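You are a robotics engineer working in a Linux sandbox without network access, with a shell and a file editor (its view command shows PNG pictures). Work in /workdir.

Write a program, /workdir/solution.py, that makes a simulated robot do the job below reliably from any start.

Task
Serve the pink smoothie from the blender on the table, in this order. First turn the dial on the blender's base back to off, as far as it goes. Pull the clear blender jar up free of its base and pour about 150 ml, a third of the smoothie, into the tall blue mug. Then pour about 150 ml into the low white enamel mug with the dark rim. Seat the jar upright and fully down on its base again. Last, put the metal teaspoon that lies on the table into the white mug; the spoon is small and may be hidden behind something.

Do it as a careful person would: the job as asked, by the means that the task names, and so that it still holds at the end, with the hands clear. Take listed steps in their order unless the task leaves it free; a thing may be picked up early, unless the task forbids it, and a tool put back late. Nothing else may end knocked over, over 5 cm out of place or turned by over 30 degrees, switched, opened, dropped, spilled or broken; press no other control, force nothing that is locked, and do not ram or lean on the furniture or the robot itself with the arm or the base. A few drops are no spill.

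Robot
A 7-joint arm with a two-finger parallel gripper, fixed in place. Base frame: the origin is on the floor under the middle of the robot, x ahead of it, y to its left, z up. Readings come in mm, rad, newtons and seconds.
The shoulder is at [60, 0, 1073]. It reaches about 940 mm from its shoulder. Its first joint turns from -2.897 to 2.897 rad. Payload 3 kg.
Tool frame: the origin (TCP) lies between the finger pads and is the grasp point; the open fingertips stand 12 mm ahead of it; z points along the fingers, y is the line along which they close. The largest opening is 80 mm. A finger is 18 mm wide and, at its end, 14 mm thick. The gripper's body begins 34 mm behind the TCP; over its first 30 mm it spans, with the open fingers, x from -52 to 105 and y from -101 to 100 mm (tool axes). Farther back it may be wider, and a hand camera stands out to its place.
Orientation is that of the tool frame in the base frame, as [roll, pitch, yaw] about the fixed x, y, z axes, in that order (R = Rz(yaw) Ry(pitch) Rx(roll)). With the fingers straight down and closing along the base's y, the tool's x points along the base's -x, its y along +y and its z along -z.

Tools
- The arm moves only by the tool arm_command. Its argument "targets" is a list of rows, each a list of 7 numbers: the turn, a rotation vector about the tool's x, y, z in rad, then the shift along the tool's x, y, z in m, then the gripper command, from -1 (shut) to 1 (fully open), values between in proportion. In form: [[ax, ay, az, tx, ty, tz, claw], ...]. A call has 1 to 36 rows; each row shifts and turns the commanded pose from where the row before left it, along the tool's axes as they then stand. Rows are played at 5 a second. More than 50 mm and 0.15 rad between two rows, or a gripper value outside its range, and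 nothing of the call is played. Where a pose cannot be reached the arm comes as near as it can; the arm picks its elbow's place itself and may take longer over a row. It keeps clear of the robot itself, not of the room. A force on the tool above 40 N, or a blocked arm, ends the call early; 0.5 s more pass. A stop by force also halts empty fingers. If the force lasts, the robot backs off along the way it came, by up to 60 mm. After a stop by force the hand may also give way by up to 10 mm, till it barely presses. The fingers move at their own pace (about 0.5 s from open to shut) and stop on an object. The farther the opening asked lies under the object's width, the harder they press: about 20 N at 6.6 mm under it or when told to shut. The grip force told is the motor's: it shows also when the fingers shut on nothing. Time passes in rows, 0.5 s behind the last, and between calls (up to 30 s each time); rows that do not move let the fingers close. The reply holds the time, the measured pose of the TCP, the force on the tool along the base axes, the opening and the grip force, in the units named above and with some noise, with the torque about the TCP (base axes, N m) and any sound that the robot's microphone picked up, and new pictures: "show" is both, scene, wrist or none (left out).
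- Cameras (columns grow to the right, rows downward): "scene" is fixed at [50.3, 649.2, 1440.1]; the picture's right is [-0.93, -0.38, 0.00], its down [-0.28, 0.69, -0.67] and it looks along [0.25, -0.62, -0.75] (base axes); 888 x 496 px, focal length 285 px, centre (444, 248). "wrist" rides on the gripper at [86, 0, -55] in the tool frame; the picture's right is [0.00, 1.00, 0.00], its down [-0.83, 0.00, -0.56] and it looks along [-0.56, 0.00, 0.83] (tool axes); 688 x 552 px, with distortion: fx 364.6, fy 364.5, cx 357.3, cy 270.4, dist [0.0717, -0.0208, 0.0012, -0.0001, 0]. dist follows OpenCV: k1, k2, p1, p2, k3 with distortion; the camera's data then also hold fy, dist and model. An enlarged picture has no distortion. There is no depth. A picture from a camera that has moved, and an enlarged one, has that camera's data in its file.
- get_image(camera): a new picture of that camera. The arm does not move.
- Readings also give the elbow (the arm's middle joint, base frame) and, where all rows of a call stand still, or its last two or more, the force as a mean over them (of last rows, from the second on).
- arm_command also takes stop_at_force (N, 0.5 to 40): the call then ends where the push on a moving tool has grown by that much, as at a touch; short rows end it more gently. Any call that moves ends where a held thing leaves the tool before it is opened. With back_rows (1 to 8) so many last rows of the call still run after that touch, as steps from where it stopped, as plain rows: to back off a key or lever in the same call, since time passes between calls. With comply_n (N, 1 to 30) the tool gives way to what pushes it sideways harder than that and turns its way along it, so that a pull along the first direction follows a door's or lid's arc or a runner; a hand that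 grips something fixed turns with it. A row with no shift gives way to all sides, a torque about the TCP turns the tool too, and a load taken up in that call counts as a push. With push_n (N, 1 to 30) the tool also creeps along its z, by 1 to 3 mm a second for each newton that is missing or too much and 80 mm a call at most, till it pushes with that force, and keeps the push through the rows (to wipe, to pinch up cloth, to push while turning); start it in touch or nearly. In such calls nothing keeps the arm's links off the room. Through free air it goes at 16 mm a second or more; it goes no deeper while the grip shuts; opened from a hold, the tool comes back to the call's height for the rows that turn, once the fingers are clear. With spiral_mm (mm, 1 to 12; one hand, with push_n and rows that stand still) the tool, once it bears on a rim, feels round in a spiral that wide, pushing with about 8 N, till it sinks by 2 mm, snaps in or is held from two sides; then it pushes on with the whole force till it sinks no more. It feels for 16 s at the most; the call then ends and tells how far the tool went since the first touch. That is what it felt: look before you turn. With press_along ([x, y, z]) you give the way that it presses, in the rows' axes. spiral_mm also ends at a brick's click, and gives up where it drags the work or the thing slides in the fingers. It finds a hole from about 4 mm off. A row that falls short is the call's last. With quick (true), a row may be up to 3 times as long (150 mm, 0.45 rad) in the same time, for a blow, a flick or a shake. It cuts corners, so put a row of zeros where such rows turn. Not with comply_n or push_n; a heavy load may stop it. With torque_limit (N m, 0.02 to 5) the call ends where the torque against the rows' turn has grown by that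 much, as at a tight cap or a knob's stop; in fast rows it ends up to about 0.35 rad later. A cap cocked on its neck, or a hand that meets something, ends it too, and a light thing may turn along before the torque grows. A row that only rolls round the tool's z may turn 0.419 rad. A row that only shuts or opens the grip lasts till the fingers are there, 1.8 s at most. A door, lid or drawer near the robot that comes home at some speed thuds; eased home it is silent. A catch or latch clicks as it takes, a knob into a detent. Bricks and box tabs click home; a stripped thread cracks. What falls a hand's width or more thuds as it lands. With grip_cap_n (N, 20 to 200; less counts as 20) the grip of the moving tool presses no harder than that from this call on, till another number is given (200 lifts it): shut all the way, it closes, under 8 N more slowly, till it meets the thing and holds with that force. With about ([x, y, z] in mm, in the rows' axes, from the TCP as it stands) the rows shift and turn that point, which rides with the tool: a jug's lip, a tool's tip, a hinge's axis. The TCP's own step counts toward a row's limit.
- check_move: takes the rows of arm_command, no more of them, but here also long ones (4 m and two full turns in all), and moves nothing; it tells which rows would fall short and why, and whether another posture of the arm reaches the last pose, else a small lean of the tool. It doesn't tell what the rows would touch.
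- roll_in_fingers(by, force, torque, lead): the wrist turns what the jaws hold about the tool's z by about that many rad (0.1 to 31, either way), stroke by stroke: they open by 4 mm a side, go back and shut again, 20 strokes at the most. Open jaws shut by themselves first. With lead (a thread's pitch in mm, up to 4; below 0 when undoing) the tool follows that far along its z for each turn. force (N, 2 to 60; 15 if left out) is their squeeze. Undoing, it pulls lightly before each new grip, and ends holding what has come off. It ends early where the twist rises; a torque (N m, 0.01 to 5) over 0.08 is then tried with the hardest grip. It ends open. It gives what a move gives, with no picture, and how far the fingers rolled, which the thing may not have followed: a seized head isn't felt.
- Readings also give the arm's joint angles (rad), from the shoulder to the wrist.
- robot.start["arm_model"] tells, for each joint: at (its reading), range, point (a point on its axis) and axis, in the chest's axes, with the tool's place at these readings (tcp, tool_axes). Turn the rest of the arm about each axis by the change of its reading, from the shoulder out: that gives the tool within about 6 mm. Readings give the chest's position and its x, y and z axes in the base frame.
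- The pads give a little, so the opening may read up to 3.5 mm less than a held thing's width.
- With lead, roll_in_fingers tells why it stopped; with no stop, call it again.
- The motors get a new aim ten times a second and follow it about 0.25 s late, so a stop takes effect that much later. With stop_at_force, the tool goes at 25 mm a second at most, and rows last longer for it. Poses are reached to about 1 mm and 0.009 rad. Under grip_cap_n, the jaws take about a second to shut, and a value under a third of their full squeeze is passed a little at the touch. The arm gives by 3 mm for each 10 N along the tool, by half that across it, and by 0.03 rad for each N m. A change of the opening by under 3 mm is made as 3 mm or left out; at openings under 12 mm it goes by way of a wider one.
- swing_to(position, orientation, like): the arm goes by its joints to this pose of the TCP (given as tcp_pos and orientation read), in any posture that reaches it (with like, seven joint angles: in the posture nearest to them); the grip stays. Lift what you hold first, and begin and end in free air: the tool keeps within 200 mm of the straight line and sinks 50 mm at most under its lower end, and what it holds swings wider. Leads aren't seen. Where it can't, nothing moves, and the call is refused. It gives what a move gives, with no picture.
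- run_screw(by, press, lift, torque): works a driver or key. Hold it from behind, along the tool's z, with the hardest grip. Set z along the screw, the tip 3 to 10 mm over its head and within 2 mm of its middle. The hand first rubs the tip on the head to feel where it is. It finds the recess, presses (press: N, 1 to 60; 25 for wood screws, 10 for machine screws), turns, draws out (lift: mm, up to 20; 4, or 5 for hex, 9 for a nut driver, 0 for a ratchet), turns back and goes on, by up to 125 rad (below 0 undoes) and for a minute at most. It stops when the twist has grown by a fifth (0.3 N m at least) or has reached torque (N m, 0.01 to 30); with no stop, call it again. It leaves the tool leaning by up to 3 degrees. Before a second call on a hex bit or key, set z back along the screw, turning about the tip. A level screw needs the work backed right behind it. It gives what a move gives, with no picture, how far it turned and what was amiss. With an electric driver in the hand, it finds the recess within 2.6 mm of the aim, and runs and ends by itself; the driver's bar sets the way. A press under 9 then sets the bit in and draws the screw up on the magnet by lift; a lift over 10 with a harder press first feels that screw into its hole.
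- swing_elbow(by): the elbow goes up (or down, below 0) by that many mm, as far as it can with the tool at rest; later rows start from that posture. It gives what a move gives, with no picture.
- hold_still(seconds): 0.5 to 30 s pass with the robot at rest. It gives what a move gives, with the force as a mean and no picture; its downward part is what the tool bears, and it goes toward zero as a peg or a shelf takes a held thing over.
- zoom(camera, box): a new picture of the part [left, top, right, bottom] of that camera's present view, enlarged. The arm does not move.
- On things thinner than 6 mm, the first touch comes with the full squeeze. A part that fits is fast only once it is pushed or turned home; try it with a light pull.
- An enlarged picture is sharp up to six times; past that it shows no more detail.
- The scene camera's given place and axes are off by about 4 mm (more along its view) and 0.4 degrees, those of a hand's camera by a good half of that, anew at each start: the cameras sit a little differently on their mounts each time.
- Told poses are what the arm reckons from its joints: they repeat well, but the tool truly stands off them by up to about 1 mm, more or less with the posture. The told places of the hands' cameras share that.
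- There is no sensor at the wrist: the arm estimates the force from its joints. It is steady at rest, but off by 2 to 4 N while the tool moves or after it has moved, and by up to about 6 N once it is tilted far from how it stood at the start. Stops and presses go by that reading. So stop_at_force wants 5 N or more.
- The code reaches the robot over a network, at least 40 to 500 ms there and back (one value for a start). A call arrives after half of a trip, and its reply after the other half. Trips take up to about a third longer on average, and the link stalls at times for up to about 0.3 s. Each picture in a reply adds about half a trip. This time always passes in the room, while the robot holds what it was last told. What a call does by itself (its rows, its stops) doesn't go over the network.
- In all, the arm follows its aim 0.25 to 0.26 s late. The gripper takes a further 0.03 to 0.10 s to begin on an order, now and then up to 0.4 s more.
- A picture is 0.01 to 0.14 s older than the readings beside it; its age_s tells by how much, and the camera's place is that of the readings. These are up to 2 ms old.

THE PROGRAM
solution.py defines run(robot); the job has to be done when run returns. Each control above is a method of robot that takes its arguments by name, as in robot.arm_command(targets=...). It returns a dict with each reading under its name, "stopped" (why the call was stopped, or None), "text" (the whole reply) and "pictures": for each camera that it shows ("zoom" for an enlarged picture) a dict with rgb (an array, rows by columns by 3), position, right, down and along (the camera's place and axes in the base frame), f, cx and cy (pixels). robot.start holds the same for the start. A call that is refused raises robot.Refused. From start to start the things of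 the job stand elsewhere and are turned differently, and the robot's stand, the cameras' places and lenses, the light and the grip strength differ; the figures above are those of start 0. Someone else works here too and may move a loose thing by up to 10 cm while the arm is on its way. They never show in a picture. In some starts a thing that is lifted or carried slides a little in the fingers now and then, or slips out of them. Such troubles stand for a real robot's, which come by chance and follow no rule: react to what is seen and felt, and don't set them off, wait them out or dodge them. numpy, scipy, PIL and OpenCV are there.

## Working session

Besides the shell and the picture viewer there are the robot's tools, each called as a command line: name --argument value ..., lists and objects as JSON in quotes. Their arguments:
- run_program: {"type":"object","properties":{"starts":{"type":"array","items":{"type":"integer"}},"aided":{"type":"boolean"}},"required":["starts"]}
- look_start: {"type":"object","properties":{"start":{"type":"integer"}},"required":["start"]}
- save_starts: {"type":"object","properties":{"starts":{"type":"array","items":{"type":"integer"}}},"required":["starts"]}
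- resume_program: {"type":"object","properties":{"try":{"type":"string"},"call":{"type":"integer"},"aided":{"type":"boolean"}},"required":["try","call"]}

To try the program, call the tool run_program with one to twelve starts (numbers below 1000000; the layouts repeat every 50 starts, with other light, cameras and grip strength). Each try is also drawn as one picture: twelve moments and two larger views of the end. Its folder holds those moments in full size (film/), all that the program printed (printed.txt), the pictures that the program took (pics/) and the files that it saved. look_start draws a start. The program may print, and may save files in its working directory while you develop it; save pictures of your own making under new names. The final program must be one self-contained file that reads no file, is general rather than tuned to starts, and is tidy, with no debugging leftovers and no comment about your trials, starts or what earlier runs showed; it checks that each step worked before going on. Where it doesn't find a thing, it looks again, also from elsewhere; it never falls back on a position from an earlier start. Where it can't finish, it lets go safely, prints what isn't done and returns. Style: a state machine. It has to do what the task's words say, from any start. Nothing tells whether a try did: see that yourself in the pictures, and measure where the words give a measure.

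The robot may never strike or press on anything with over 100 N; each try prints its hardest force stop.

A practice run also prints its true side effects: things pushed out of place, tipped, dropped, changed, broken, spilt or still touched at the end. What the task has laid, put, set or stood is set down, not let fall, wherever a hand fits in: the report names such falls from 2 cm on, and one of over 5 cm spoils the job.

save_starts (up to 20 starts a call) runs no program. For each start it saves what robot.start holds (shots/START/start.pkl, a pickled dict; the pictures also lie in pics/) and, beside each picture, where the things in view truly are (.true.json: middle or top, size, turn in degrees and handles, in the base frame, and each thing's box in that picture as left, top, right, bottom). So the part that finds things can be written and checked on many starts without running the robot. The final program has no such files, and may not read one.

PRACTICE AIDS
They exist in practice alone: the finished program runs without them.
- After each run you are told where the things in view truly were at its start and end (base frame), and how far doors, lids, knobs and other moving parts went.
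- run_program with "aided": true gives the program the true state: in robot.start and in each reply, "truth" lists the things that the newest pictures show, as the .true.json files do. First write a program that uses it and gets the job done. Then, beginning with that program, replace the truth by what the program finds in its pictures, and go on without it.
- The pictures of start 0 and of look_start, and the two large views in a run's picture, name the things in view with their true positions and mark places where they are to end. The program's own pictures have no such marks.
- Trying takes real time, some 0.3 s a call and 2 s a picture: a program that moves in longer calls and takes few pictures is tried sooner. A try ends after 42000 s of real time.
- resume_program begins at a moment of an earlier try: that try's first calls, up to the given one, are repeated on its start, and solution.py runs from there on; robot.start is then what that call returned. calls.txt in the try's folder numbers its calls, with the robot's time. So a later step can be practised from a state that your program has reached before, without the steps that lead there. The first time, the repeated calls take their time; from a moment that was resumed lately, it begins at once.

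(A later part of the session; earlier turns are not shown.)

run_program --starts '[7000,7006,7010,7014,7017,7023,7024,7028,7030,7031,7032,7034]' --aided false

```text
start 7000: the program ran to its end; ended at 351 s after 187 calls; force stops 0; side effects: none; picture: runs/040_start7000/film.png
truly, at the start (base frame, mm): blender dial middle [502.0, 413.0, 821.0], turned to 60.0 degrees (shut 0.0, open 60.0); blender jar middle [476.0, 498.0, 1006.0], turned 8.0 degrees; tall mug middle [325.0, 295.0, 823.0], turned 169.0 degrees; enamel mug middle [322.0, 652.0, 800.0], turned 88.0 degrees; coffee spoon middle [341.0, 433.0, 767.0], turned -81.0 degrees
truly, at the end (base frame, mm): blender dial middle [502.0, 413.0, 821.0], turned to 0.0 degrees (shut 0.0, open 60.0); blender jar middle [473.0, 500.0, 1006.0], turned 8.0 degrees; tall mug middle [328.0, 293.0, 823.0], turned 170.0 degrees; enamel mug middle [323.0, 652.0, 800.0], turned 88.0 degrees; coffee spoon middle [340.0, 648.0, 820.0], turned -150.0 degrees; cordless blender middle [490.0, 500.0, 838.0], turned 8.0 degrees; blender lid middle [485.0, 710.0, 777.0], turned 0.0 degrees; white cap middle [685.0, 715.0, 1029.0], turned 20.0 degrees
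truly, parts that move: blender dial turns from 0 (shut) to 60 (open) degrees: 60 at the start, -0 to 60 on the way, 0 at the end

start 7006: the program ran to its end; ended at 261 s after 130 calls; force stops 0; side effects: none; picture: runs/040_start7006/film.png
truly, at the start (base frame, mm): blender dial middle [502.0, 363.0, 821.0], turned to 60.0 degrees (shut 0.0, open 60.0); blender jar middle [476.0, 448.0, 1006.0], turned 8.0 degrees; tall mug middle [283.0, 237.0, 823.0], turned 174.0 degrees; enamel mug middle [301.0, 703.0, 800.0], turned 96.0 degrees; coffee spoon middle [277.0, 520.0, 767.0], turned -37.0 degrees; casserole lid middle [535.0, -35.0, 919.0], turned 0.0 degrees; glass casserole middle [535.0, -35.0, 828.0], turned 0.0 degrees; small pot lid middle [785.0, 125.0, 893.0], turned 0.0 degrees; ribbed baking dish middle [540.0, -55.0, 799.0], turned 2.0 degrees; slotted wooden block middle [732.0, -80.0, 852.0], turned -1.0 degrees
truly, at the end (base frame, mm): blender dial middle [502.0, 363.0, 821.0], turned to 0.0 degrees (shut 0.0, open 60.0); blender jar middle [478.0, 449.0, 1006.0], turned 9.0 degrees; tall mug middle [283.0, 237.0, 823.0], turned 174.0 degrees; enamel mug middle [301.0, 703.0, 800.0], turned 96.0 degrees; coffee spoon middle [316.0, 686.0, 815.0], turned 177.0 degrees; blender lid middle [485.0, 660.0, 777.0], turned 0.0 degrees; cordless blender middle [490.0, 450.0, 838.0], turned 8.0 degrees; white cap middle [685.0, 665.0, 1029.0], turned 20.0 degrees; gallon jug middle [680.0, 677.0, 891.0], turned 20.0 degrees
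truly, parts that move: blender dial turns from 0 (shut) to 60 (open) degrees: 60 at the start, -0 to 60 on the way, 0 at the end

start 7010: the program ran to its end; ended at 349 s after 181 calls; force stops 0; side effects: none; picture: runs/040_start7010/film.png
truly, at the start (base frame, mm): blender dial middle [502.0, 363.0, 821.0], turned to 60.0 degrees (shut 0.0, open 60.0); blender jar middle [476.0, 448.0, 1006.0], turned 8.0 degrees; tall mug middle [354.0, 239.0, 823.0], turned -138.0 degrees; enamel mug middle [324.0, 740.0, 800.0], turned -169.0 degrees; coffee spoon middle [355.0, 493.0, 767.0], turned -88.0 degrees
truly, at the end (base frame, mm): blender dial middle [502.0, 363.0, 821.0], turned to 3.1 degrees (shut 0.0, open 60.0); blender jar middle [473.0, 450.0, 1006.0], turned 5.0 degrees; tall mug middle [354.0, 240.0, 823.0], turned -135.0 degrees; enamel mug middle [324.0, 740.0, 800.0], turned -169.0 degrees; coffee spoon middle [348.0, 761.0, 819.0], turned -123.0 degrees; blender lid middle [485.0, 660.0, 777.0], turned 0.0 degrees; white cap middle [685.0, 665.0, 1029.0], turned 20.0 degrees; cordless blender middle [490.0, 450.0, 838.0], turned 8.0 degrees; gallon jug middle [680.0, 677.0, 891.0], turned 20.0 degrees
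truly, parts that move: blender dial turns from 0 (shut) to 60 (open) degrees: 60 at the start, 3.1 to 60 on the way, 3.1 at the end

start 7014: the program ran to its end; ended at 320 s after 173 calls; force stops 0; side effects: none; picture: runs/040_start7014/film.png
truly, at the start (base frame, mm): blender dial middle [413.0, -452.0, 821.0], turned to 60.0 degrees (shut 0.0, open 60.0); blender jar middle [498.0, -426.0, 1006.0], turned -82.0 degrees; tall mug middle [330.0, -425.0, 823.0], turned -103.0 degrees; enamel mug middle [732.0, -234.0, 800.0], turned -31.0 degrees; coffee spoon middle [289.0, -297.0, 767.0], turned -7.0 degrees
truly, at the end (base frame, mm): blender dial middle [413.0, -452.0, 821.0], turned to 0.0 degrees (shut 0.0, open 60.0); blender jar middle [498.0, -424.0, 1006.0], turned -83.0 degrees; tall mug middle [328.0, -424.0, 823.0], turned -101.0 degrees; enamel mug middle [732.0, -234.0, 800.0], turned -31.0 degrees; coffee spoon middle [731.0, -248.0, 821.0], turned 121.0 degrees; blender lid middle [710.0, -435.0, 777.0], turned -90.0 degrees; cordless blender middle [500.0, -440.0, 838.0], turned -82.0 degrees
truly, parts that move: blender dial turns from 0 (shut) to 60 (open) degrees: 60 at the start, -0 to 60 on the way, 0 at the end

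start 7017: the program ran to its end; ended at 336 s after 181 calls; force stops 0; side effects: none; picture: runs/040_start7017/film.png
truly, at the start (base frame, mm): blender dial middle [502.0, 413.0, 821.0], turned to 60.0 degrees (shut 0.0, open 60.0); blender jar middle [476.0, 498.0, 1006.0], turned 8.0 degrees; tall mug middle [496.0, 265.0, 823.0], turned 85.0 degrees; enamel mug middle [309.0, 556.0, 800.0], turned -43.0 degrees; coffee spoon middle [273.0, 308.0, 767.0], turned -106.0 degrees; casserole lid middle [535.0, 15.0, 919.0], turned 0.0 degrees; cordless blender middle [490.0, 500.0, 838.0], turned 8.0 degrees; clear wrap middle [336.0, 100.0, 763.0], its own corners [[254.0, 0.0, 760.0], [387.0, -18.0, 761.0], [419.0, 199.0, 760.0], [284.0, 218.0, 762.0]], 97% lying open; glass casserole middle [535.0, 15.0, 828.0], turned 0.0 degrees
truly, at the end (base frame, mm): blender dial middle [502.0, 413.0, 821.0], turned to 0.0 degrees (shut 0.0, open 60.0); blender jar middle [475.0, 501.0, 1006.0], turned 8.0 degrees; enamel mug middle [309.0, 556.0, 800.0], turned -43.0 degrees; blender seat top [490.0, 500.0, 895.0], turned 8.0 degrees; coffee spoon middle [308.0, 583.0, 819.0], turned -123.0 degrees; cordless blender middle [490.0, 500.0, 838.0], turned 8.0 degrees; blender lid middle [485.0, 710.0, 777.0], turned 0.0 degrees; white cap middle [685.0, 715.0, 1029.0], turned 20.0 degrees; gallon jug middle [680.0, 727.0, 891.0], turned 20.0 degrees
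truly, parts that move: blender dial turns from 0 (shut) to 60 (open) degrees: 60 at the start, -0 to 60 on the way, 0 at the end

start 7023: the program ran to its end; ended at 377 s after 211 calls; force stops 1, the hardest at 46 N; side effects: none; picture: runs/040_start7023/film.png
truly, at the start (base frame, mm): blender dial middle [502.0, 463.0, 821.0], turned to 60.0 degrees (shut 0.0, open 60.0); blender jar middle [476.0, 548.0, 1006.0], turned 8.0 degrees; tall mug middle [335.0, 384.0, 823.0], turned -173.0 degrees; enamel mug middle [253.0, 660.0, 800.0], turned 95.0 degrees; coffee spoon middle [340.0, 533.0, 767.0], turned -82.0 degrees
truly, at the end (base frame, mm): blender dial middle [502.0, 463.0, 821.0], turned to 0.0 degrees (shut 0.0, open 60.0); blender jar middle [475.0, 549.0, 1006.0], turned 8.0 degrees; tall mug middle [385.0, 404.0, 823.0], turned -179.0 degrees; enamel mug middle [253.0, 660.0, 800.0], turned 95.0 degrees; coffee spoon middle [265.0, 660.0, 818.0], turned -117.0 degrees; cordless blender middle [490.0, 550.0, 838.0], turned 8.0 degrees; blender lid middle [485.0, 760.0, 777.0], turned 0.0 degrees
truly, parts that move: blender dial turns from 0 (shut) to 60 (open) degrees: 60 at the start, -0 to 60 on the way, 0 at the end

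start 7024: the program ran to its end; ended at 388 s after 181 calls; force stops 0; side effects: none; picture: runs/040_start7024/film.png
truly, at the start (base frame, mm): blender dial middle [502.0, 363.0, 821.0], turned to 60.0 degrees (shut 0.0, open 60.0); blender jar middle [476.0, 448.0, 1006.0], turned 8.0 degrees; tall mug middle [446.0, 267.0, 823.0], turned 95.0 degrees; enamel mug middle [308.0, 783.0, 800.0], turned -46.0 degrees; coffee spoon middle [286.0, 319.0, 767.0], turned 2.0 degrees
truly, at the end (base frame, mm): blender dial middle [502.0, 363.0, 821.0], turned to 0.0 degrees (shut 0.0, open 60.0); blender jar middle [476.0, 448.0, 1006.0], turned 8.0 degrees; tall mug middle [448.0, 266.0, 823.0], turned 95.0 degrees; enamel mug middle [308.0, 783.0, 800.0], turned -46.0 degrees; coffee spoon middle [308.0, 811.0, 819.0], turned -120.0 degrees; blender lid middle [485.0, 660.0, 777.0], turned 0.0 degrees; white cap middle [685.0, 665.0, 1029.0], turned 20.0 degrees; gallon jug middle [680.0, 677.0, 891.0], turned 20.0 degrees; cordless blender middle [490.0, 450.0, 838.0], turned 8.0 degrees
truly, parts that move: blender dial turns from 0 (shut) to 60 (open) degrees: 60 at the start, -0 to 60 on the way, 0 at the end

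start 7028: the program ran to its end; ended at 740 s after 445 calls; force stops 0; side effects: table mug tipped; table mug was pushed out of place; picture: runs/040_start7028/film.png
truly, at the start (base frame, mm): blender dial middle [502.0, 363.0, 821.0], turned to 60.0 degrees (shut 0.0, open 60.0); blender jar middle [476.0, 448.0, 1006.0], turned 8.0 degrees; tall mug middle [371.0, 271.0, 823.0], turned -98.0 degrees; enamel mug middle [296.0, 664.0, 800.0], turned -59.0 degrees; coffee spoon middle [318.0, 422.0, 767.0], turned 106.0 degrees; cordless blender middle [490.0, 450.0, 838.0], turned 8.0 degrees
truly, at the end (base frame, mm): blender dial middle [502.0, 363.0, 821.0], turned to 0.0 degrees (shut 0.0, open 60.0); blender jar middle [476.0, 448.0, 1006.0], turned 8.0 degrees; tall mug middle [285.0, 328.0, 790.0], turned -175.0 degrees; enamel mug middle [296.0, 664.0, 800.0], turned -59.0 degrees; coffee spoon middle [318.0, 422.0, 767.0], turned 106.0 degrees; blender lid middle [485.0, 660.0, 777.0], turned 0.0 degrees
truly, parts that move: blender dial turns from 0 (shut) to 60 (open) degrees: 60 at the start, -0 to 60 on the way, 0 at the end; flatbread press lid turns from 0 (shut) to 60 (open) degrees: 0 at the start, 0 to 0 on the way, 0 at the end

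start 7030: the program ran to its end; ended at 284 s after 159 calls; force stops 0; side effects: blender jar is still touched; picture: runs/040_start7030/film.png
truly, at the start (base frame, mm): blender dial middle [502.0, 463.0, 821.0], turned to 60.0 degrees (shut 0.0, open 60.0); blender jar middle [476.0, 548.0, 1006.0], turned 8.0 degrees; tall mug middle [338.0, 379.0, 823.0], turned -24.0 degrees; enamel mug middle [299.0, 642.0, 800.0], turned -37.0 degrees; coffee spoon middle [454.0, 361.0, 767.0], turned 105.0 degrees
truly, at the end (base frame, mm): blender dial middle [517.0, 457.0, 821.0], turned to 0.0 degrees (shut 0.0, open 60.0); blender jar middle [459.0, 565.0, 1016.0], turned 19.0 degrees; tall mug middle [336.0, 385.0, 823.0], turned -18.0 degrees; enamel mug middle [299.0, 642.0, 800.0], turned -37.0 degrees; blender seat top [505.0, 544.0, 895.0], turned 8.0 degrees; coffee spoon middle [454.0, 361.0, 767.0], turned 105.0 degrees; cordless blender middle [505.0, 544.0, 838.0], turned 8.0 degrees; white cap middle [685.0, 765.0, 1029.0], turned 20.0 degrees; lid middle [765.0, 565.0, 988.0], turned 50.0 degrees; blender lid middle [485.0, 760.0, 777.0], turned 0.0 degrees; gallon jug middle [680.0, 777.0, 891.0], turned 20.0 degrees; clear bag middle [665.0, 475.0, 808.0]; napkin ring middle [639.0, 475.0, 777.0], turned 0.0 degrees; vinegar bottle middle [765.0, 565.0, 876.0], turned 50.0 degrees; napkin ring middle [691.0, 475.0, 777.0], turned 0.0 degrees
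truly, parts that move: blender dial turns from 0 (shut) to 60 (open) degrees: 60 at the start, -0 to 60 on the way, 0 at the end

start 7031: the program ran to its end; ended at 321 s after 160 calls; force stops 0; side effects: none; picture: runs/040_start7031/film.png
truly, at the start (base frame, mm): blender dial middle [502.0, 363.0, 821.0], turned to 60.0 degrees (shut 0.0, open 60.0); blender jar middle [476.0, 448.0, 1006.0], turned 8.0 degrees; tall mug middle [431.0, 236.0, 823.0], turned 143.0 degrees; enamel mug middle [308.0, 618.0, 800.0], turned 159.0 degrees; blender seat top [490.0, 450.0, 895.0], turned 8.0 degrees; coffee spoon middle [267.0, 472.0, 767.0], turned 20.0 degrees; casserole lid middle [535.0, -35.0, 919.0], turned 0.0 degrees; glass casserole middle [535.0, -35.0, 828.0], turned 0.0 degrees; ribbed baking dish middle [540.0, -55.0, 799.0], turned 2.0 degrees; clear wrap middle [336.0, 50.0, 763.0], its own corners [[254.0, -50.0, 760.0], [387.0, -68.0, 761.0], [419.0, 149.0, 760.0], [284.0, 168.0, 762.0]], 97% lying open
truly, at the end (base frame, mm): blender dial middle [502.0, 363.0, 821.0], turned to 0.0 degrees (shut 0.0, open 60.0); blender jar middle [475.0, 449.0, 1006.0], turned 9.0 degrees; tall mug middle [432.0, 235.0, 823.0], turned 148.0 degrees; enamel mug middle [308.0, 618.0, 800.0], turned 159.0 degrees; blender seat top [490.0, 450.0, 895.0], turned 8.0 degrees; coffee spoon middle [339.0, 623.0, 819.0], turned -151.0 degrees; blender lid middle [485.0, 660.0, 777.0], turned 0.0 degrees; cordless blender middle [490.0, 450.0, 838.0], turned 8.0 degrees; white cap middle [685.0, 665.0, 1029.0], turned 20.0 degrees; gallon jug middle [680.0, 677.0, 891.0], turned 20.0 degrees
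truly, parts that move: blender dial turns from 0 (shut) to 60 (open) degrees: 60 at the start, -0 to 60 on the way, 0 at the end

start 7032: the program ran to its end; ended at 348 s after 173 calls; force stops 0; side effects: none; picture: runs/040_start7032/film.png
truly, at the start (base frame, mm): blender dial middle [502.0, 363.0, 821.0], turned to 60.0 degrees (shut 0.0, open 60.0); blender jar middle [476.0, 448.0, 1006.0], turned 8.0 degrees; tall mug middle [475.0, 244.0, 823.0], turned -82.0 degrees; enamel mug middle [315.0, 518.0, 800.0], turned -179.0 degrees; coffee spoon middle [304.0, 392.0, 767.0], turned -51.0 degrees
truly, at the end (base frame, mm): blender dial middle [502.0, 363.0, 821.0], turned to 0.0 degrees (shut 0.0, open 60.0); blender jar middle [476.0, 451.0, 1006.0], turned 7.0 degrees; tall mug middle [476.0, 244.0, 823.0], turned -83.0 degrees; enamel mug middle [315.0, 518.0, 800.0], turned -179.0 degrees; blender seat top [490.0, 450.0, 895.0], turned 8.0 degrees; coffee spoon middle [344.0, 501.0, 820.0], turned 119.0 degrees; cordless blender middle [490.0, 450.0, 838.0], turned 8.0 degrees; blender lid middle [485.0, 660.0, 777.0], turned 0.0 degrees; white cap middle [685.0, 665.0, 1029.0], turned 20.0 degrees; napkin ring middle [639.0, 375.0, 777.0], turned 0.0 degrees
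truly, parts that move: blender dial turns from 0 (shut) to 60 (open) degrees: 60 at the start, -0 to 60 on the way, 0 at the end

start 7034: the program ran to its end; ended at 302 s after 146 calls; force stops 0; side effects: none; picture: runs/040_start7034/film.png
truly, at the start (base frame, mm): blender dial middle [502.0, 363.0, 821.0], turned to 60.0 degrees (shut 0.0, open 60.0); blender jar middle [476.0, 448.0, 1006.0], turned 8.0 degrees; tall mug middle [291.0, 245.0, 823.0], turned 61.0 degrees; enamel mug middle [277.0, 504.0, 800.0], turned 175.0 degrees; blender seat top [490.0, 450.0, 895.0], turned 8.0 degrees; coffee spoon middle [468.0, 271.0, 767.0], turned -87.0 degrees; casserole lid middle [535.0, -35.0, 919.0], turned 0.0 degrees; cordless blender middle [490.0, 450.0, 838.0], turned 8.0 degrees
truly, at the end (base frame, mm): blender dial middle [502.0, 363.0, 821.0], turned to 0.0 degrees (shut 0.0, open 60.0); blender jar middle [476.0, 450.0, 1006.0], turned 6.0 degrees; tall mug middle [291.0, 245.0, 823.0], turned 61.0 degrees; enamel mug middle [277.0, 504.0, 800.0], turned 175.0 degrees; blender seat top [490.0, 450.0, 895.0], turned 8.0 degrees; coffee spoon middle [293.0, 483.0, 819.0], turned 96.0 degrees; cordless blender middle [490.0, 450.0, 838.0], turned 8.0 degrees; blender lid middle [485.0, 660.0, 777.0], turned 0.0 degrees
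truly, parts that move: blender dial turns from 0 (shut) to 60 (open) degrees: 60 at the start, -0 to 60 on the way, 0 at the end
```

```bash
cd /workdir; cat dev/lg.sh; for s in 7000 7006 7010 7014 7017 7023 7024 7028 7030 7031 7032 7034; do echo "--- $s"; grep -v '^  #\|^   >\|^==' runs/040_start$s/log.txt | cut -c1-200 | head -30; grep measure_serving runs/040_start$s/log.txt | grep '>' ; done
```

```text
#!/bin/bash
# lg.sh run start [width] : log without the plain calls
grep -v -E '^  #[0-9]+ (swing_to|get_image|zoom|arm_command|hold_still)[^|]*$' /workdir/runs/$(printf %03d $1)_start$2/log.txt | sed -e 's/np.float64(\([-0-9]*\.[0-9]\)[0-9]*)/\1/g' -e 's/array(\(\[[^]]*\]\))/\1/g' -e 's/,  */, /g' -e 's/\[  */[/g' -e 's/, 760\. *\]/]/g' | cut -c1-${3:-170}
--- 7000
        -32., -100.,  -28., -100., -100., -100., -100., -100.]))
         44.,   47.,   47.,   30.,    1., -100., -100., -100.]))
PICK_SPOON: the spoon does not lie flat between the fingers
115 ml in the blue mug, 162 ml in the white mug
The smoothie is served.
   > measure_serving ('blue', 'reckoned 140', 'measured', 115, 'left 148')
   > measure_serving ('white', 'reckoned 162', 'measured', 162, 'left 161')
--- 7006
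        -33.,  -21., -100., -100., -100., -100., -100., -100.]))
         40.,   40.,   44.,   44.,   16.,    0., -100., -100.]))
121 ml in the blue mug, 164 ml in the white mug
The smoothie is served.
   > measure_serving ('blue', 'reckoned 140', 'measured', 121, 'left 167')
   > measure_serving ('white', 'reckoned 149', 'measured', 164, 'left 177')
--- 7010
        -30., -100., -100., -100., -100., -100., -100., -100.]))
         42.,   39.,   39.,   35.,    5., -100., -100., -100.]))
PICK_SPOON: stopped in row 1: the force on the tool changed by as much as was asked; the commanded pose now lies on the row's line, as far along as the tool got
118 ml in the blue mug, 141 ml in the white mug
The smoothie is served.
   > measure_serving ('blue', 'reckoned 143', 'measured', 118, 'left 177')
   > measure_serving ('white', 'reckoned 143', 'measured', 141, 'left 189')
--- 7014
        -41.,  -35., -100., -100., -100., -100., -100., -100.]))
         43.,   43.,   43.,   43.,   20.,    0., -100., -100.]))
PICK_SPOON: the spoon does not lie flat between the fingers
149 ml in the blue mug, 149 ml in the white mug
The smoothie is served.
   > measure_serving ('blue', 'reckoned 147', 'measured', 149, 'left 152')
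   > measure_serving ('white', 'reckoned 158', 'measured', 149, 'left 151')
--- 7017
       -100., -100., -100.,  -21., -100., -100., -100., -100.]))
        -33.,  -30.,  -27.,  -25.,  -22.,  -18., -100., -100.]))
POUR: there is no room to pour into the white mug
         21.,   25.,   26.,   14.,    0.,    0., -100., -100.]))
147 ml in the blue mug, 151 ml in the white mug
The smoothie is served.
   > measure_serving ('blue', 'reckoned 163', 'measured', 147, 'left 147')
   > measure_serving ('white', 'reckoned 149', 'measured', 151, 'left 155')
--- 7023
MAKE_ROOM: the blue mug is no longer there
RETURN_MUGS: stopped in row 2: the held thing left the tool; the commanded pose is now the measured one
        -22.,  -23.,  -23., -100., -100., -100., -100., -100.]))
         30.,   39.,   46.,   46.,   34.,    4.,    0., -100.]))
161 ml in the blue mug, 166 ml in the white mug
The smoothie is served.
   > measure_serving ('blue', 'reckoned 162', 'measured', 161, 'left 134')
   > measure_serving ('white', 'reckoned 154', 'measured', 166, 'left 135')
--- 7024
GRIP_JAR: the handle points another way
       -100., -100.,  -21.,  -23.,  -23., -100., -100., -100.]))
         42.,   42.,   42.,   42.,   24., -100., -100., -100.]))
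164 ml in the blue mug, 145 ml in the white mug
The smoothie is served.
   > measure_serving ('blue', 'reckoned 138', 'measured', 164, 'left 155')
   > measure_serving ('white', 'reckoned 155', 'measured', 145, 'left 142')
--- 7028
RETURN_MUGS: the blue mug is no longer there
RETURN_MUGS: there is no room to put the blue mug back
RETURN_MUGS: there is no room to put the blue mug back
RETURN_MUGS: there is no room to put the blue mug back
RETURN_MUGS: there is no room to put the blue mug back
RETURN_MUGS: there is no room to put the blue mug back
RETURN_MUGS: the blue mug is not in sight
RETURN_MUGS: the blue mug is not in sight
RETURN_MUGS: there is no room to put the blue mug back
RETURN_MUGS: there is no room to put the blue mug back
RETURN_MUGS: the blue mug is not in sight
RETURN_MUGS: there is no room to put the blue mug back
GIVE_UP: there is no room to put the blue mug back
0 ml in the blue mug, 0 ml in the white mug
Not done: fill the blue mug, fill the white mug, put the blue mug back, put the spoon into the white mug
--- 7030
LIFT_JAR: the jar slid in the fingers
SEAT_JAR: the jar does not stand as expected
SEAT_JAR: the jar does not stand as expected
LIFT_JAR: the jar slid in the fingers
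LIFT_JAR: the jar slid in the fingers
LIFT_JAR: the jar slid in the fingers
SEAT_JAR: the jar does not stand as expected
SEAT_JAR: the jar does not stand as expected
SEAT_JAR: the jar does not stand as expected
LIFT_JAR: the jar is not in the hand as expected
SEAT_JAR: the jar does not stand as expected
SEAT_JAR: the jar does not stand as expected
SEAT_JAR: the jar does not stand as expected
GIVE_UP: the jar does not stand as expected
0 ml in the blue mug, 0 ml in the white mug
Not done: fill the blue mug, fill the white mug, seat the jar, put the spoon into the white mug
--- 7031
       -100., -100., -100., -100., -100., -100., -100., -100.]))
         46.,   46.,   43.,   25.,    0., -100., -100., -100.]))
150 ml in the blue mug, 147 ml in the white mug
The smoothie is served.
   > measure_serving ('blue', 'reckoned 146', 'measured', 150, 'left 163')
   > measure_serving ('white', 'reckoned 148', 'measured', 147, 'left 161')
--- 7032
       -100., -100., -100., -100., -100., -100., -100., -100.]))
         19.,   15.,   13.,    0.,   -4., -100., -100., -100.]))
148 ml in the blue mug, 143 ml in the white mug
The smoothie is served.
   > measure_serving ('blue', 'reckoned 146', 'measured', 148, 'left 174')
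   > measure_serving ('white', 'reckoned 141', 'measured', 143, 'left 173')
--- 7034
        -56.,  -41.,  -31.,  -28.,  -40., -100., -100., -100.]))
          4.,   -2.,   -2.,   -2.,  -21.,  -28., -100., -100.]))
160 ml in the blue mug, 147 ml in the white mug
The smoothie is served.
   > measure_serving ('blue', 'reckoned 161', 'measured', 160, 'left 145')
   > measure_serving ('white', 'reckoned 150', 'measured', 147, 'left 146')
```

View /workdir/runs/040_start7028/film.png

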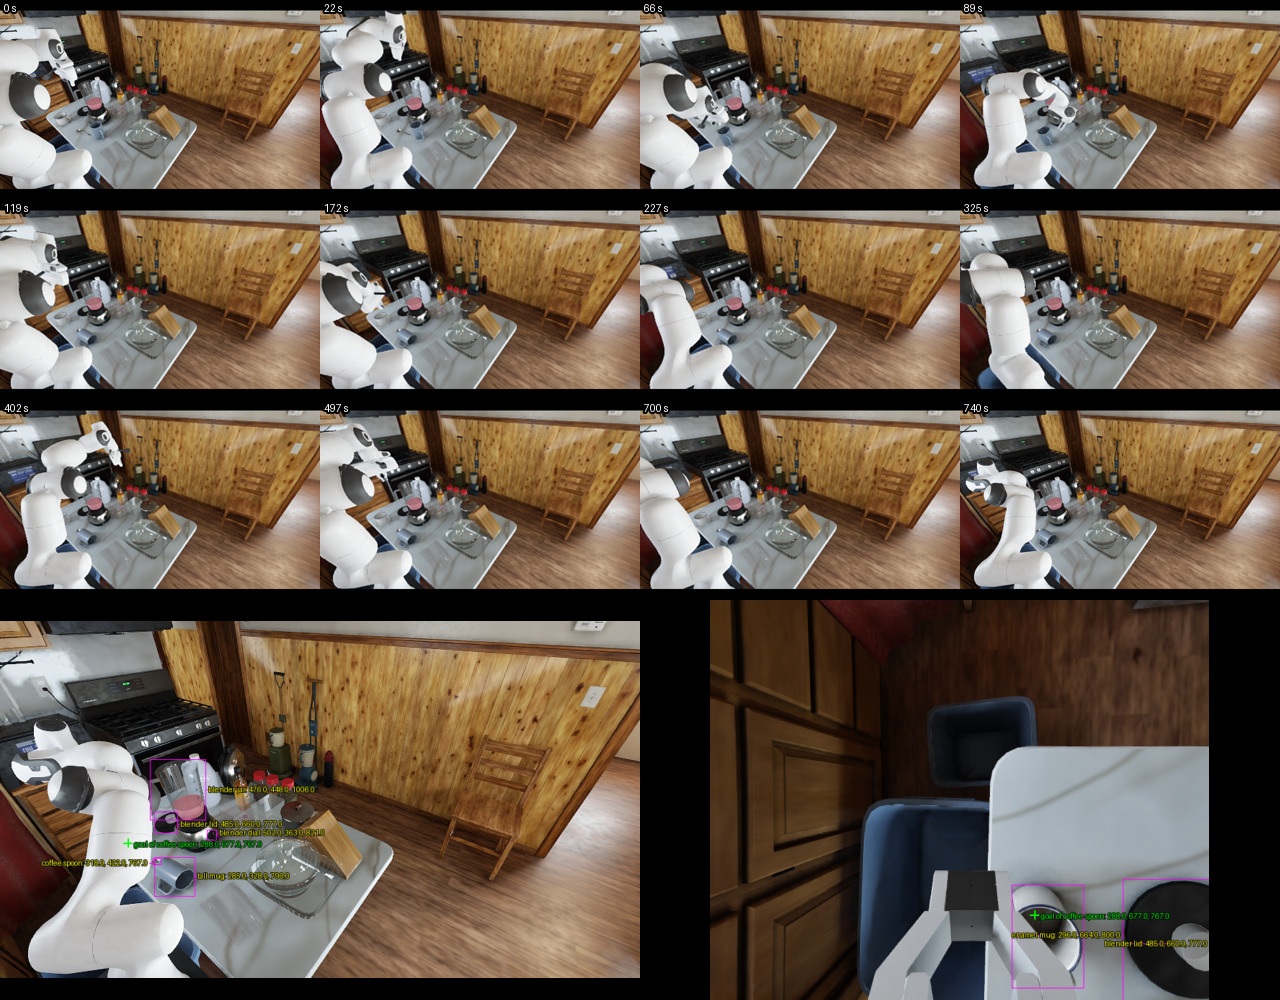

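View /workdir/runs/040_start7030/film.png

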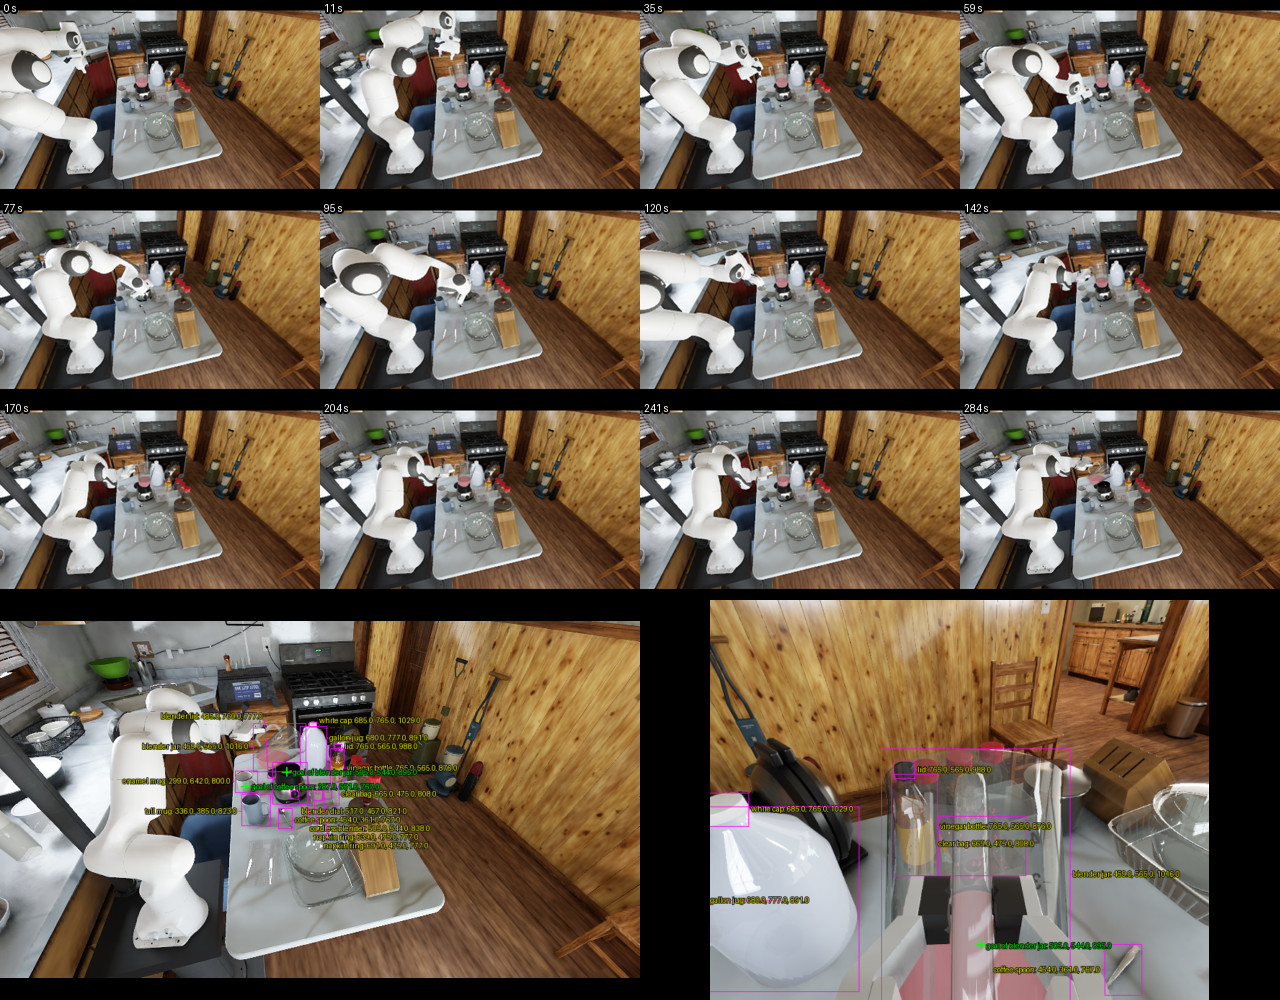

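```bash
cd /workdir; awk '/== MAKE_ROOM/{f=1} f' runs/040_start7028/log.txt | sed -e 's/np.float64(\([-0-9]*\.[0-9]\)[0-9]*)/\1/g' -e 's/array(\(\[[^]]*\]\))/\1/g' -e 's/,  */, /g' -e 's/\[  */[/g' | cut -c1-210 | head -95
```

```text
== MAKE_ROOM 36.5
  #23 swing_to t39.3 real95 cpu0.5 qerr 0.01
  #24 get_image t-1.0 real96 cpu0.0 look_at_mug<g<find_mug
  #25 zoom t-1.0 real98 cpu0.2 look_at_mug<g<find_mug
   > spot_mug [(0, 0.8)]
   > look_at_mug (True, 'blue', [373.6, 289.8, 760. ], [373.5, 289.5, 760. ], -98.0, [nan, nan, nan])
   > parking_places [([-80., 16., 0.], 12), ([-88., -24., 0.], 12), ([-104., 48., 0.], 12), ([-80., -64., 0.], 19), ([-104., 88., 0.], 19), ([-112., -88., 0.], 19), ([-120., -48., 0.], 12), ([-72., -104., 0.], 
  #26 swing_to t48.4 real116 cpu6.6 qerr 0.04
  #27 swing_to t49.8 real118 cpu0.0 qerr 0.03
  #28 zoom t-1.0 real119 cpu0.0 confirm_mug<shift_mug<<genexpr>
   > spot_mug [(1, 0.7)]
  #29 arm_command t51.5 real121 cpu0.0 rows3 p[359.4 322.7 904.2] F[-1.4  0.   0.4] w30.3
  #30 zoom t-1.0 real122 cpu0.0 confirm_mug<shift_mug<<genexpr>
   > spot_mug [(0, 0.6)]
  #31 arm_command t53.7 real125 cpu0.1 rows1 p[357.9 322.7 879.9] F[-2.2  0.1  1.3] w30.3
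  #32 arm_command t55.0 real128 cpu0.0 rows2 p[358.1 322.4 879.8] F[-1.3 -0.4  2.1] w5.2
  #33 arm_command t56.1 real131 cpu0.0 rows2 p[358.2 322.7 892.9] F[-1.3 -1.1 -2.9] w5.2
  #34 arm_command t60.3 real140 cpu0.0 rows3 p[278.1 339.6 891.5] F[0.9  0.1 -2.8] w5.2
  #35 arm_command t62.6 real145 cpu0.0 rows8 p[277.9 340.2 881. ] F[-1.3  2.2  5.5] w5.2
   > touch 2.3
  #36 arm_command t64.3 real147 cpu0.0 rows2 p[277.8 339.8 880.9] F[-1.2  0.6  2. ] w30.3
  #37 arm_command t65.8 real149 cpu0.0 rows4 p[277.9 339.1 948.6] F[-0.5  0.   1.2] w30.3
  #38 swing_to t68.0 real153 cpu0.3 qerr 0.02
  #39 get_image t-1.0 real154 cpu0.0 look_at_mug<g<find_mug
  #40 zoom t-1.0 real156 cpu0.3 look_at_mug<g<find_mug
   > spot_mug [(0, 0.8)]
   > look_at_mug (True, 'blue', [293.5, 305.5, 760. ], [292.6, 308.1, 760. ], -99.0, [nan, nan, nan])
== MAKE_ROOM 68.0
== TURN_DIAL 68.0
  #41 swing_to t71.5 real160 cpu0.2 qerr 0.02
  #42 swing_to t73.7 real163 cpu0.0 qerr 0.01
  #43 swing_to t75.9 real167 cpu0.0 qerr 0.07
  #44 swing_to t78.2 real170 cpu0.0 qerr 0.08
  #45 arm_command t79.5 real172 cpu0.0 rows2 p[480.9 297.2 944.5] F[-1.6 -0.7 -0.9] w0.0
  #46 arm_command t81.6 real175 cpu0.0 rows7 p[477.3 314.7 852.3] F[-2.1 -0.7 -0.4] w0.0
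  #47 arm_command t84.5 real179 cpu0.0 rows2 p[474.3 339.6 830.4] F[-0.9 -1.3 -1.2] w0.0
  #48 arm_command t89.5 real188 cpu0.0 rows25 p[484.4 340.4 814. ] F[-5.4 -2.2  2.8] w0.0 STOP stopped in row 21: the force on the tool changed by as much as was asked; the commanded po
  #49 arm_command t93.4 real193 cpu0.0 rows16 p[480.8 297.1 942.8] F[-0.7 -0.8 -0.9] w0.0
== READ_DIAL 93.4
  #50 swing_to t95.5 real196 cpu0.3 qerr 0.03
  #51 zoom t-1.0 real198 cpu0.0 read_dial<g<read_dial
   > read_dial (-1.3, [505.6, 350.3, 822.1], None)
== RETURN_MUGS 95.5
  #52 swing_to t98.6 real203 cpu0.4 qerr 0.03
  #53 get_image t-1.0 real204 cpu0.0 look_at_mug<g<find_mug
  #54 zoom t-1.0 real206 cpu0.3 look_at_mug<g<find_mug
   > spot_mug [(0, 0.8)]
   > look_at_mug (True, 'blue', [292.6, 308.1, 760. ], [293.8, 307.3, 760. ], -99.0, [nan, nan, nan])
  #55 swing_to t101.7 real210 cpu0.3 qerr 0.01
  #56 zoom t-1.0 real211 cpu0.0 confirm_mug<shift_mug<return_mugs
   > spot_mug [(10, 0.8)]
RETURN_MUGS: the blue mug is no longer there
== RETURN_MUGS 101.7
  #57 swing_to t104.2 real216 cpu0.4 qerr 0.01
  #58 get_image t-1.0 real217 cpu0.0 look_at_mug<g<find_mug
  #59 swing_to t107.2 real222 cpu0.6 qerr 0.02
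  #60 swing_to t109.3 real226 cpu0.0 qerr 0.05
  #61 get_image t-1.0 real227 cpu0.0 look_at_mug<g<find_mug
  #62 swing_to t111.7 real231 cpu0.6 qerr 0.03
  #63 get_image t-1.0 real232 cpu0.0 look_at_mug<g<find_mug
   > look_at_mug (False, 'blue', [293.8, 307.3, 760. ], [293.8, 307.3, 760. ], -99.0, [nan, nan, nan])
  #64 swing_to t119.5 real248 cpu4.8 qerr 0.00
  #65 swing_to t121.3 real251 cpu0.0 qerr 0.02
  #66 get_image t-1.0 real253 cpu0.0 look_at_mug<g<<lambda>
   > look_at_mug (False, 'blue', [372.5, 289.1, 760. ], [293.8, 307.3, 760. ], -99.0, [nan, nan, nan])
  #67 swing_to t123.9 real257 cpu0.6 qerr 0.02
  #68 swing_to t125.3 real259 cpu0.0 qerr 0.04
  #69 get_image t-1.0 real261 cpu0.0 look_at_mug<g<<lambda>
  #70 zoom t-1.0 real263 cpu0.3 look_at_mug<g<<lambda>
   > spot_mug []
   > look_at_mug (False, 'blue', [162.3, 353.4, 760. ], [293.8, 307.3, 760. ], -99.0, [nan, nan, nan])
  #71 swing_to t129.8 real269 cpu0.4 qerr 0.05
  #72 get_image t-1.0 real270 cpu0.0 look_at_mug<g<<lambda>
  #73 swing_to t133.3 real276 cpu0.5 qerr 0.06
  #74 swing_to t135.9 real280 cpu0.0 qerr 0.03
  #75 get_image t-1.0 real282 cpu0.0 look_at_mug<g<<lambda>
  #76 swing_to t138.9 real287 cpu0.6 qerr 0.01
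  #77 get_image t-1.0 real288 cpu0.0 look_at_mug<g<<lambda>
   > look_at_mug (False, 'blue', [197.3, 621.9, 760. ], [293.8, 307.3, 760. ], -99.0, [nan, nan, nan])
  #78 swing_to t143.0 real294 cpu0.4 qerr 0.00
  #79 get_image t-1.0 real296 cpu0.0 overviews<search<find_mug
  #80 swing_to t145.1 real299 cpu0.1 qerr 0.05
  #81 get_image t-1.0 real301 cpu0.0 overviews<search<find_mug
  #82 swing_to t147.0 real303 cpu0.1 qerr 0.07
  #83 get_image t-1.0 real305 cpu0.0 overviews<search<find_mug
  #84 swing_to t153.4 real318 cpu4.1 qerr 0.02
  #85 get_image t-1.0 real320 cpu0.0 look_at_mug<g<<lambda>
  #86 swing_to t156.0 real324 cpu0.6 qerr 0.01
  #87 get_image t-1.0 real327 cpu0.0 look_at_mug<g<<lambda>
  #88 swing_to t159.3 real331 cpu0.6 qerr 0.02
  #89 get_image t-1.0 real333 cpu0.0 look_at_mug<g<<lambda>
   > look_at_mug (False, 'blue', [202.3, 755. , 760. ], [293.8, 307.3, 760. ], -99.0, [nan, nan, nan])
  #90 swing_to t162.5 real338 cpu0.6 qerr 0.01
  #91 swing_to t164.8 real342 cpu0.0 qerr 0.01
  #92 get_image t-1.0 real343 cpu0.0 look_at_mug<g<<lambda>
```

```bash
cd /workdir; awk '/== GRIP_JAR/{f=1} f' runs/040_start7030/log.txt | sed -e 's/np.float64(\([-0-9]*\.[0-9]\)[0-9]*)/\1/g' -e 's/array(\(\[[^]]*\]\))/\1/g' -e 's/,  */, /g' -e 's/\[  */[/g' -e "s/, {'centre.*//" -e 's/ real[0-9]* cpu[0-9.]*//'| cut -c1-190 | grep -v swing_to | head -130
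```

```text
== GRIP_JAR 119.2
  #69 get_image t-1.0 look_at_mug<g<find_mug
  #70 zoom t-1.0 look_at_mug<g<find_mug
   > spot_mug [(0, 0.8)]
   > look_at_mug (True, 'blue', [318.3, 391. , 760. ], [318.3, 391. , 760. ], -17.5, [nan, nan, nan])
  #72 get_image t-1.0 look_at_mug<g<find_mug
  #73 zoom t-1.0 look_at_mug<g<find_mug
   > spot_mug [(0, 0.8)]
   > look_at_mug (True, 'white', [287.4, 651.9, 760. ], [287.5, 651.6, 760. ], -37.9, [nan, nan, nan])
   > pour_room ('blue', 45.0, '')
   > pour_room ('white', 45.0, '')
  #76 zoom t-1.0 grip<grip_jar<g
  #77 zoom t-1.0 look<g<grip
   > look ([337.2, -0.1, 0.2, 2.4, -2.6, -0.8]
  #78 arm_command t136.9 rows5 p[355.1  604.8 1018.7] F[1.7 1.3 0.5] w44.4
  #79 arm_command t139.5 rows2 p[396.6  587.6 1019.9] F[2.7 0.  0.8] w44.4
  #80 zoom t-1.0 look<g<grip
   > look ([337.8, -0. , -0.2, 0.6, -1.5, -0. ]
  #81 arm_command t141.6 rows1 p[394.2  588.5 1019.1] F[4.8 0.8 0.8] w44.4
  #82 arm_command t143.0 rows2 p[394.   588.9 1018.8] F[4.9  1.4 -0.2] w15.8
== LIFT_JAR 143.0
  #83 arm_command t146.9 rows16 p[432.8  573.7 1058.8] F[-6.5  5.6 -8.9] w15.1
  #84 arm_command t150.1 rows12 p[438.   569.9 1133.7] F[1.6  0.9 -9.4] w16.2
  #85 zoom t-1.0 check_hold<g<lift_jar
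   > check_hold (np.False_, [143.3, -1.9, 3.3, -3.1, 0.5, 0.1], [601.5, 494.8, 227. , -22.7, 2.1]
LIFT_JAR: the jar slid in the fingers
== SEAT_JAR 150.1
  #86 arm_command t152.7 rows4 p[444.1  572.2 1151.2] F[2.8   1.  -10.1] w16.2
  #87 zoom t-1.0 check_hold<g<set_down
   > check_hold (np.False_, [143. , -1.2, 2.8, -3.3, 0.6, 0.3], [620.9, 492.5, 211.1, -22.6, 17. ]
  #88 arm_command t156.0 rows5 p[434.4  577.6 1102.6] F[1.6  1.4 -8.5] w16.0
  #89 arm_command t157.7 rows1 p[438.   576.2 1081.9] F[2.4  0.2 -5. ] w16.0
  #90 arm_command t160.2 rows4 p[416.   587.  1068.1] F[5.5  1.9 -0.5] w16.0 STOP stopped in row 3: the force on the tool changed by as much as was asked; the commanded pos
  #91 zoom t-1.0 look<g<set_down
SEAT_JAR: the jar does not stand as expected
== SEAT_JAR 160.2
  #92 zoom t-1.0 check_hold<g<set_down
   > check_hold (np.False_, [142.3, -6.2, 0.9, -3.4, -0.5, 0.4], [584.1, 511.7, 144.7, -21.9, 9.5]
  #93 arm_command t164.2 rows2 p[441.   576.4 1077.3] F[3.1  1.  -4.4] w16.0
  #94 arm_command t166.4 rows4 p[425.6  583.2 1066.7] F[5.1  1.8 -0.3] w16.0 STOP stopped in row 3: the force on the tool changed by as much as was asked; the commanded pos
  #95 zoom t-1.0 look<g<set_down
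SEAT_JAR: the jar does not stand as expected
== SEAT_JAR 166.4
  #96 zoom t-1.0 check_hold<g<set_down
   > check_hold (np.False_, [129.2, -11.1, -1.1, -3.2, -0.3, -0.1], [600. , 505.8, 136.6, -22.7, 20.8]
  #97 arm_command t170.0 rows1 p[439.   576.1 1065.4] F[-0.4  1.3  1. ] w16.0
  #98 arm_command t173.0 rows4 p[404.3  591.4 1031.6] F[0.4  3.1 16.7] w16.0
  #99 zoom t-1.0 look<g<set_down
   > look ([342.7, -6.4, -1.1, 15.3, -1.4, -1.1]
== LIFT_JAR 173.0
  #100 arm_command t178.2 rows16 p[447.1  578.9 1064.2] F[-8.3  6.6 -3.7] w16.0
  #101 arm_command t181.5 rows13 p[451.2  575.1 1143.6] F[3.4  1.7 -8.8] w16.0
  #102 zoom t-1.0 check_hold<g<lift_jar
   > check_hold (np.False_, [134.3, -2.7, -3. , 0.2, 1.1, 0.3], [627.6, 519.2, 235.6, -17.6, 6.2]
LIFT_JAR: the jar slid in the fingers
== SEAT_JAR 181.5
  #103 arm_command t183.9 rows4 p[441.9  571.4 1149.4] F[3.3   1.6 -10.2] w16.0
  #104 zoom t-1.0 check_hold<g<set_down
   > check_hold (np.False_, [133.5, -1.5, -4.3, -0.9, 1.6, -0. ], [619.7, 514.2, 241.1, -17.7, 6.6]
  #105 arm_command t186.6 rows5 p[424.8  569.1 1094.4] F[2.7  3.2 -0.7] w16.0
  #106 arm_command t188.3 rows1 p[428.5  567.5 1073.3] F[1.5 0.6 4.6] w16.0
  #107 arm_command t190.1 rows4 p[423.9  570.3 1068.3] F[3.8 -1.6 -4.1] w16.0 STOP stopped in row 2: the force on the tool changed by as much as was asked; the commanded pos
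  #108 zoom t-1.0 look<g<set_down
   > look ([345.3, 13.8, -0.6, 10.9, -1.5, 0.3]
== LIFT_JAR 190.1
  #109 arm_command t193.7 rows8 p[439.2  567.2 1079.6] F[1.5  2.6 -9.5] w16.0
  #110 arm_command t196.9 rows12 p[439.1  565.6 1147.5] F[2.5  0.7 -8.9] w16.0
  #111 zoom t-1.0 check_hold<g<lift_jar
   > check_hold (np.False_, [135.7, -2.6, -4.8, -6.9, 1. , 0.4], [612.8, 506. , 240.3, -14.7, 5.2]
LIFT_JAR: the jar slid in the fingers
== SEAT_JAR 196.9
  #112 arm_command t199.3 rows4 p[442.6  573.8 1150.2] F[2.9  0.7 -9.4] w16.0
  #113 zoom t-1.0 check_hold<g<set_down
   > check_hold (np.False_, [137.3, -4.4, -7.9, -2.3, 1.4, 0.2], [614.3, 525.3, 248. , -14.5, 2.5]
  #114 arm_command t202.2 rows6 p[432.4  569.1 1103.2] F[5.4 5.4 3.8] w16.0
  #115 arm_command t204.1 rows1 p[432.1  566.  1074.4] F[-1.1  1.9  5. ] w16.0
  #116 arm_command t207.3 rows4 p[392.9  577.1 1033.4] F[1.7  0.2 11.9] w16.0
  #117 zoom t-1.0 look<g<set_down
   > look ([350.5, -9.8, 1.3, 9.9, 16.5, 0. ]
== LIFT_JAR 207.3
  #118 arm_command t212.5 rows16 p[439.8  569.6 1072.2] F[-1.3  2.8 -1. ] w16.0
  #119 arm_command t215.6 rows12 p[440.9  569.3 1142. ] F[1.   1.3 -9.3] w16.0
  #120 zoom t-1.0 check_hold<g<lift_jar
   > check_hold (np.False_, [135.9, -1.3, -9. , -8.8, 1.9, 0.1], [615.6, 522.5, 242.1, -9.7, 2.6]
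LIFT_JAR: the jar slid in the fingers
== SEAT_JAR 215.6
  #121 arm_command t218.0 rows4 p[437.1  579.4 1146.4] F[4.2  0.2 -9.9] w16.0
  #122 zoom t-1.0 check_hold<g<set_down
   > check_hold (np.False_, [133.4, 2.6, -9.8, 2.7, 1.8, -0.3], [625.7, 553.8, 238.7, -9.9, 6.1]
  #123 arm_command t221.0 rows6 p[418.1  554.8 1100.5] F[3.1 5.1 3.6] w16.0
  #124 arm_command t222.4 rows1 p[417.7  556.1 1099.1] F[4.8  2.9 -7.6] w16.0 STOP stopped in row 1: the force on the tool changed by as much as was asked; the commanded pos
  #125 arm_command t224.1 rows5 p[413.9  558.  1092. ] F[2.6  1.2 -9.3] w16.0 STOP stopped in row 2: the force on the tool changed by as much as was asked; the commanded pos
  #126 zoom t-1.0 look<g<set_down
SEAT_JAR: the jar does not stand as expected
== SEAT_JAR 224.1
  #127 zoom t-1.0 check_hold<g<set_down
   > check_hold (np.False_, [151.1, -2.8, -12.6, 7.6, 2.5, -0.7], [578.5, 547.9, 210.3, -8.5, 7.9]
  #128 arm_command t227.8 rows4 p[433.5  542.2 1092.3] F[4.5 2.5 0.2] w16.0
  #129 arm_command t231.3 rows12 p[385.9  551.5 1057.7] F[3.3 2.4 1.1] w16.0 STOP stopped in row 12: the force on the tool changed by as much as was asked; the commanded po
  #130 zoom t-1.0 look<g<set_down
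SEAT_JAR: the jar does not stand as expected
== SEAT_JAR 231.3
  #131 zoom t-1.0 check_hold<g<set_down
   > check_hold (np.False_, [147.5, -7.7, -14.8, 9.8, 1. , -0.3], [545.4, 541.1, 177.6, -9.7, 7.5]
  #132 arm_command t236.5 rows4 p[434.8  540.6 1082.7] F[2.3  1.3 -3.5] w16.0
  #133 arm_command t239.2 rows12 p[406.5  543.9 1065. ] F[5.7  2.  -1.6] w16.0 STOP stopped in row 10: the force on the tool changed by as much as was asked; the commanded po
  #134 zoom t-1.0 look<g<set_down
SEAT_JAR: the jar does not stand as expected
== SEAT_JAR 239.2
  #135 zoom t-1.0 check_hold<g<set_down
   > check_hold (np.False_, [140. , -17. , -19.5, 6.7, 1.1, -0.5], [556.5, 528.3, 189.6, -10.1, 7.2]
  #136 arm_command t243.5 rows4 p[437.5  545.4 1076.7] F[-2.3  1.2  5.3] w16.0
  #137 arm_command t247.5 rows16 p[399.9  550.8 1035. ] F[0.5 3.1 6.6] w16.0
  #138 zoom t-1.0 look<g<set_down
   > look ([337.2, -9.3, 3.7, 5.8, 7.9, -0.3]
== LIFT_JAR 247.5
  #139 arm_command t252.9 rows18 p[440.4  534.4 1073.1] F[-8.   3.1 -4. ] w16.0
  #140 arm_command t256.3 rows13 p[444.   530.6 1147.2] F[3.7   2.2 -10.5] w16.0
  #141 zoom t-1.0 check_hold<g<lift_jar
LIFT_JAR: the jar is not in the hand as expected
== SEAT_JAR 256.3
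  #142 arm_command t260.3 rows12 p[369.7  560.3 1301.9] F[2.5  0.6 -9.3] w15.8
  #143 zoom t-1.0 check_hold<g<set_down
   > check_hold (np.False_, [147.3, -2. , -12.9, -4.9, -1.2, -0. ], [535.5, 478.2, 331.3, -24.4, 40.3]
  #144 arm_command t265.5 rows18 p[428.2  584.9 1117. ] F[-2.2  2.1 14. ] w15.6
  #145 arm_command t267.0 rows2 p[427.9  585.8 1116.6] F[1.9  1.2 -5.6] w15.6 STOP stopped in row 1: the force on the tool changed by as much as was asked; the commanded pos
  #146 arm_command t268.5 rows12 p[424.6  587.1 1115.5] F[2.9  0.8 -6.1] w15.6 STOP stopped in row 2: the force on the tool changed by as much as was asked; the commanded pos
  #147 zoom t-1.0 look<g<set_down
SEAT_JAR: the jar does not stand as expected
== SEAT_JAR 268.5
```

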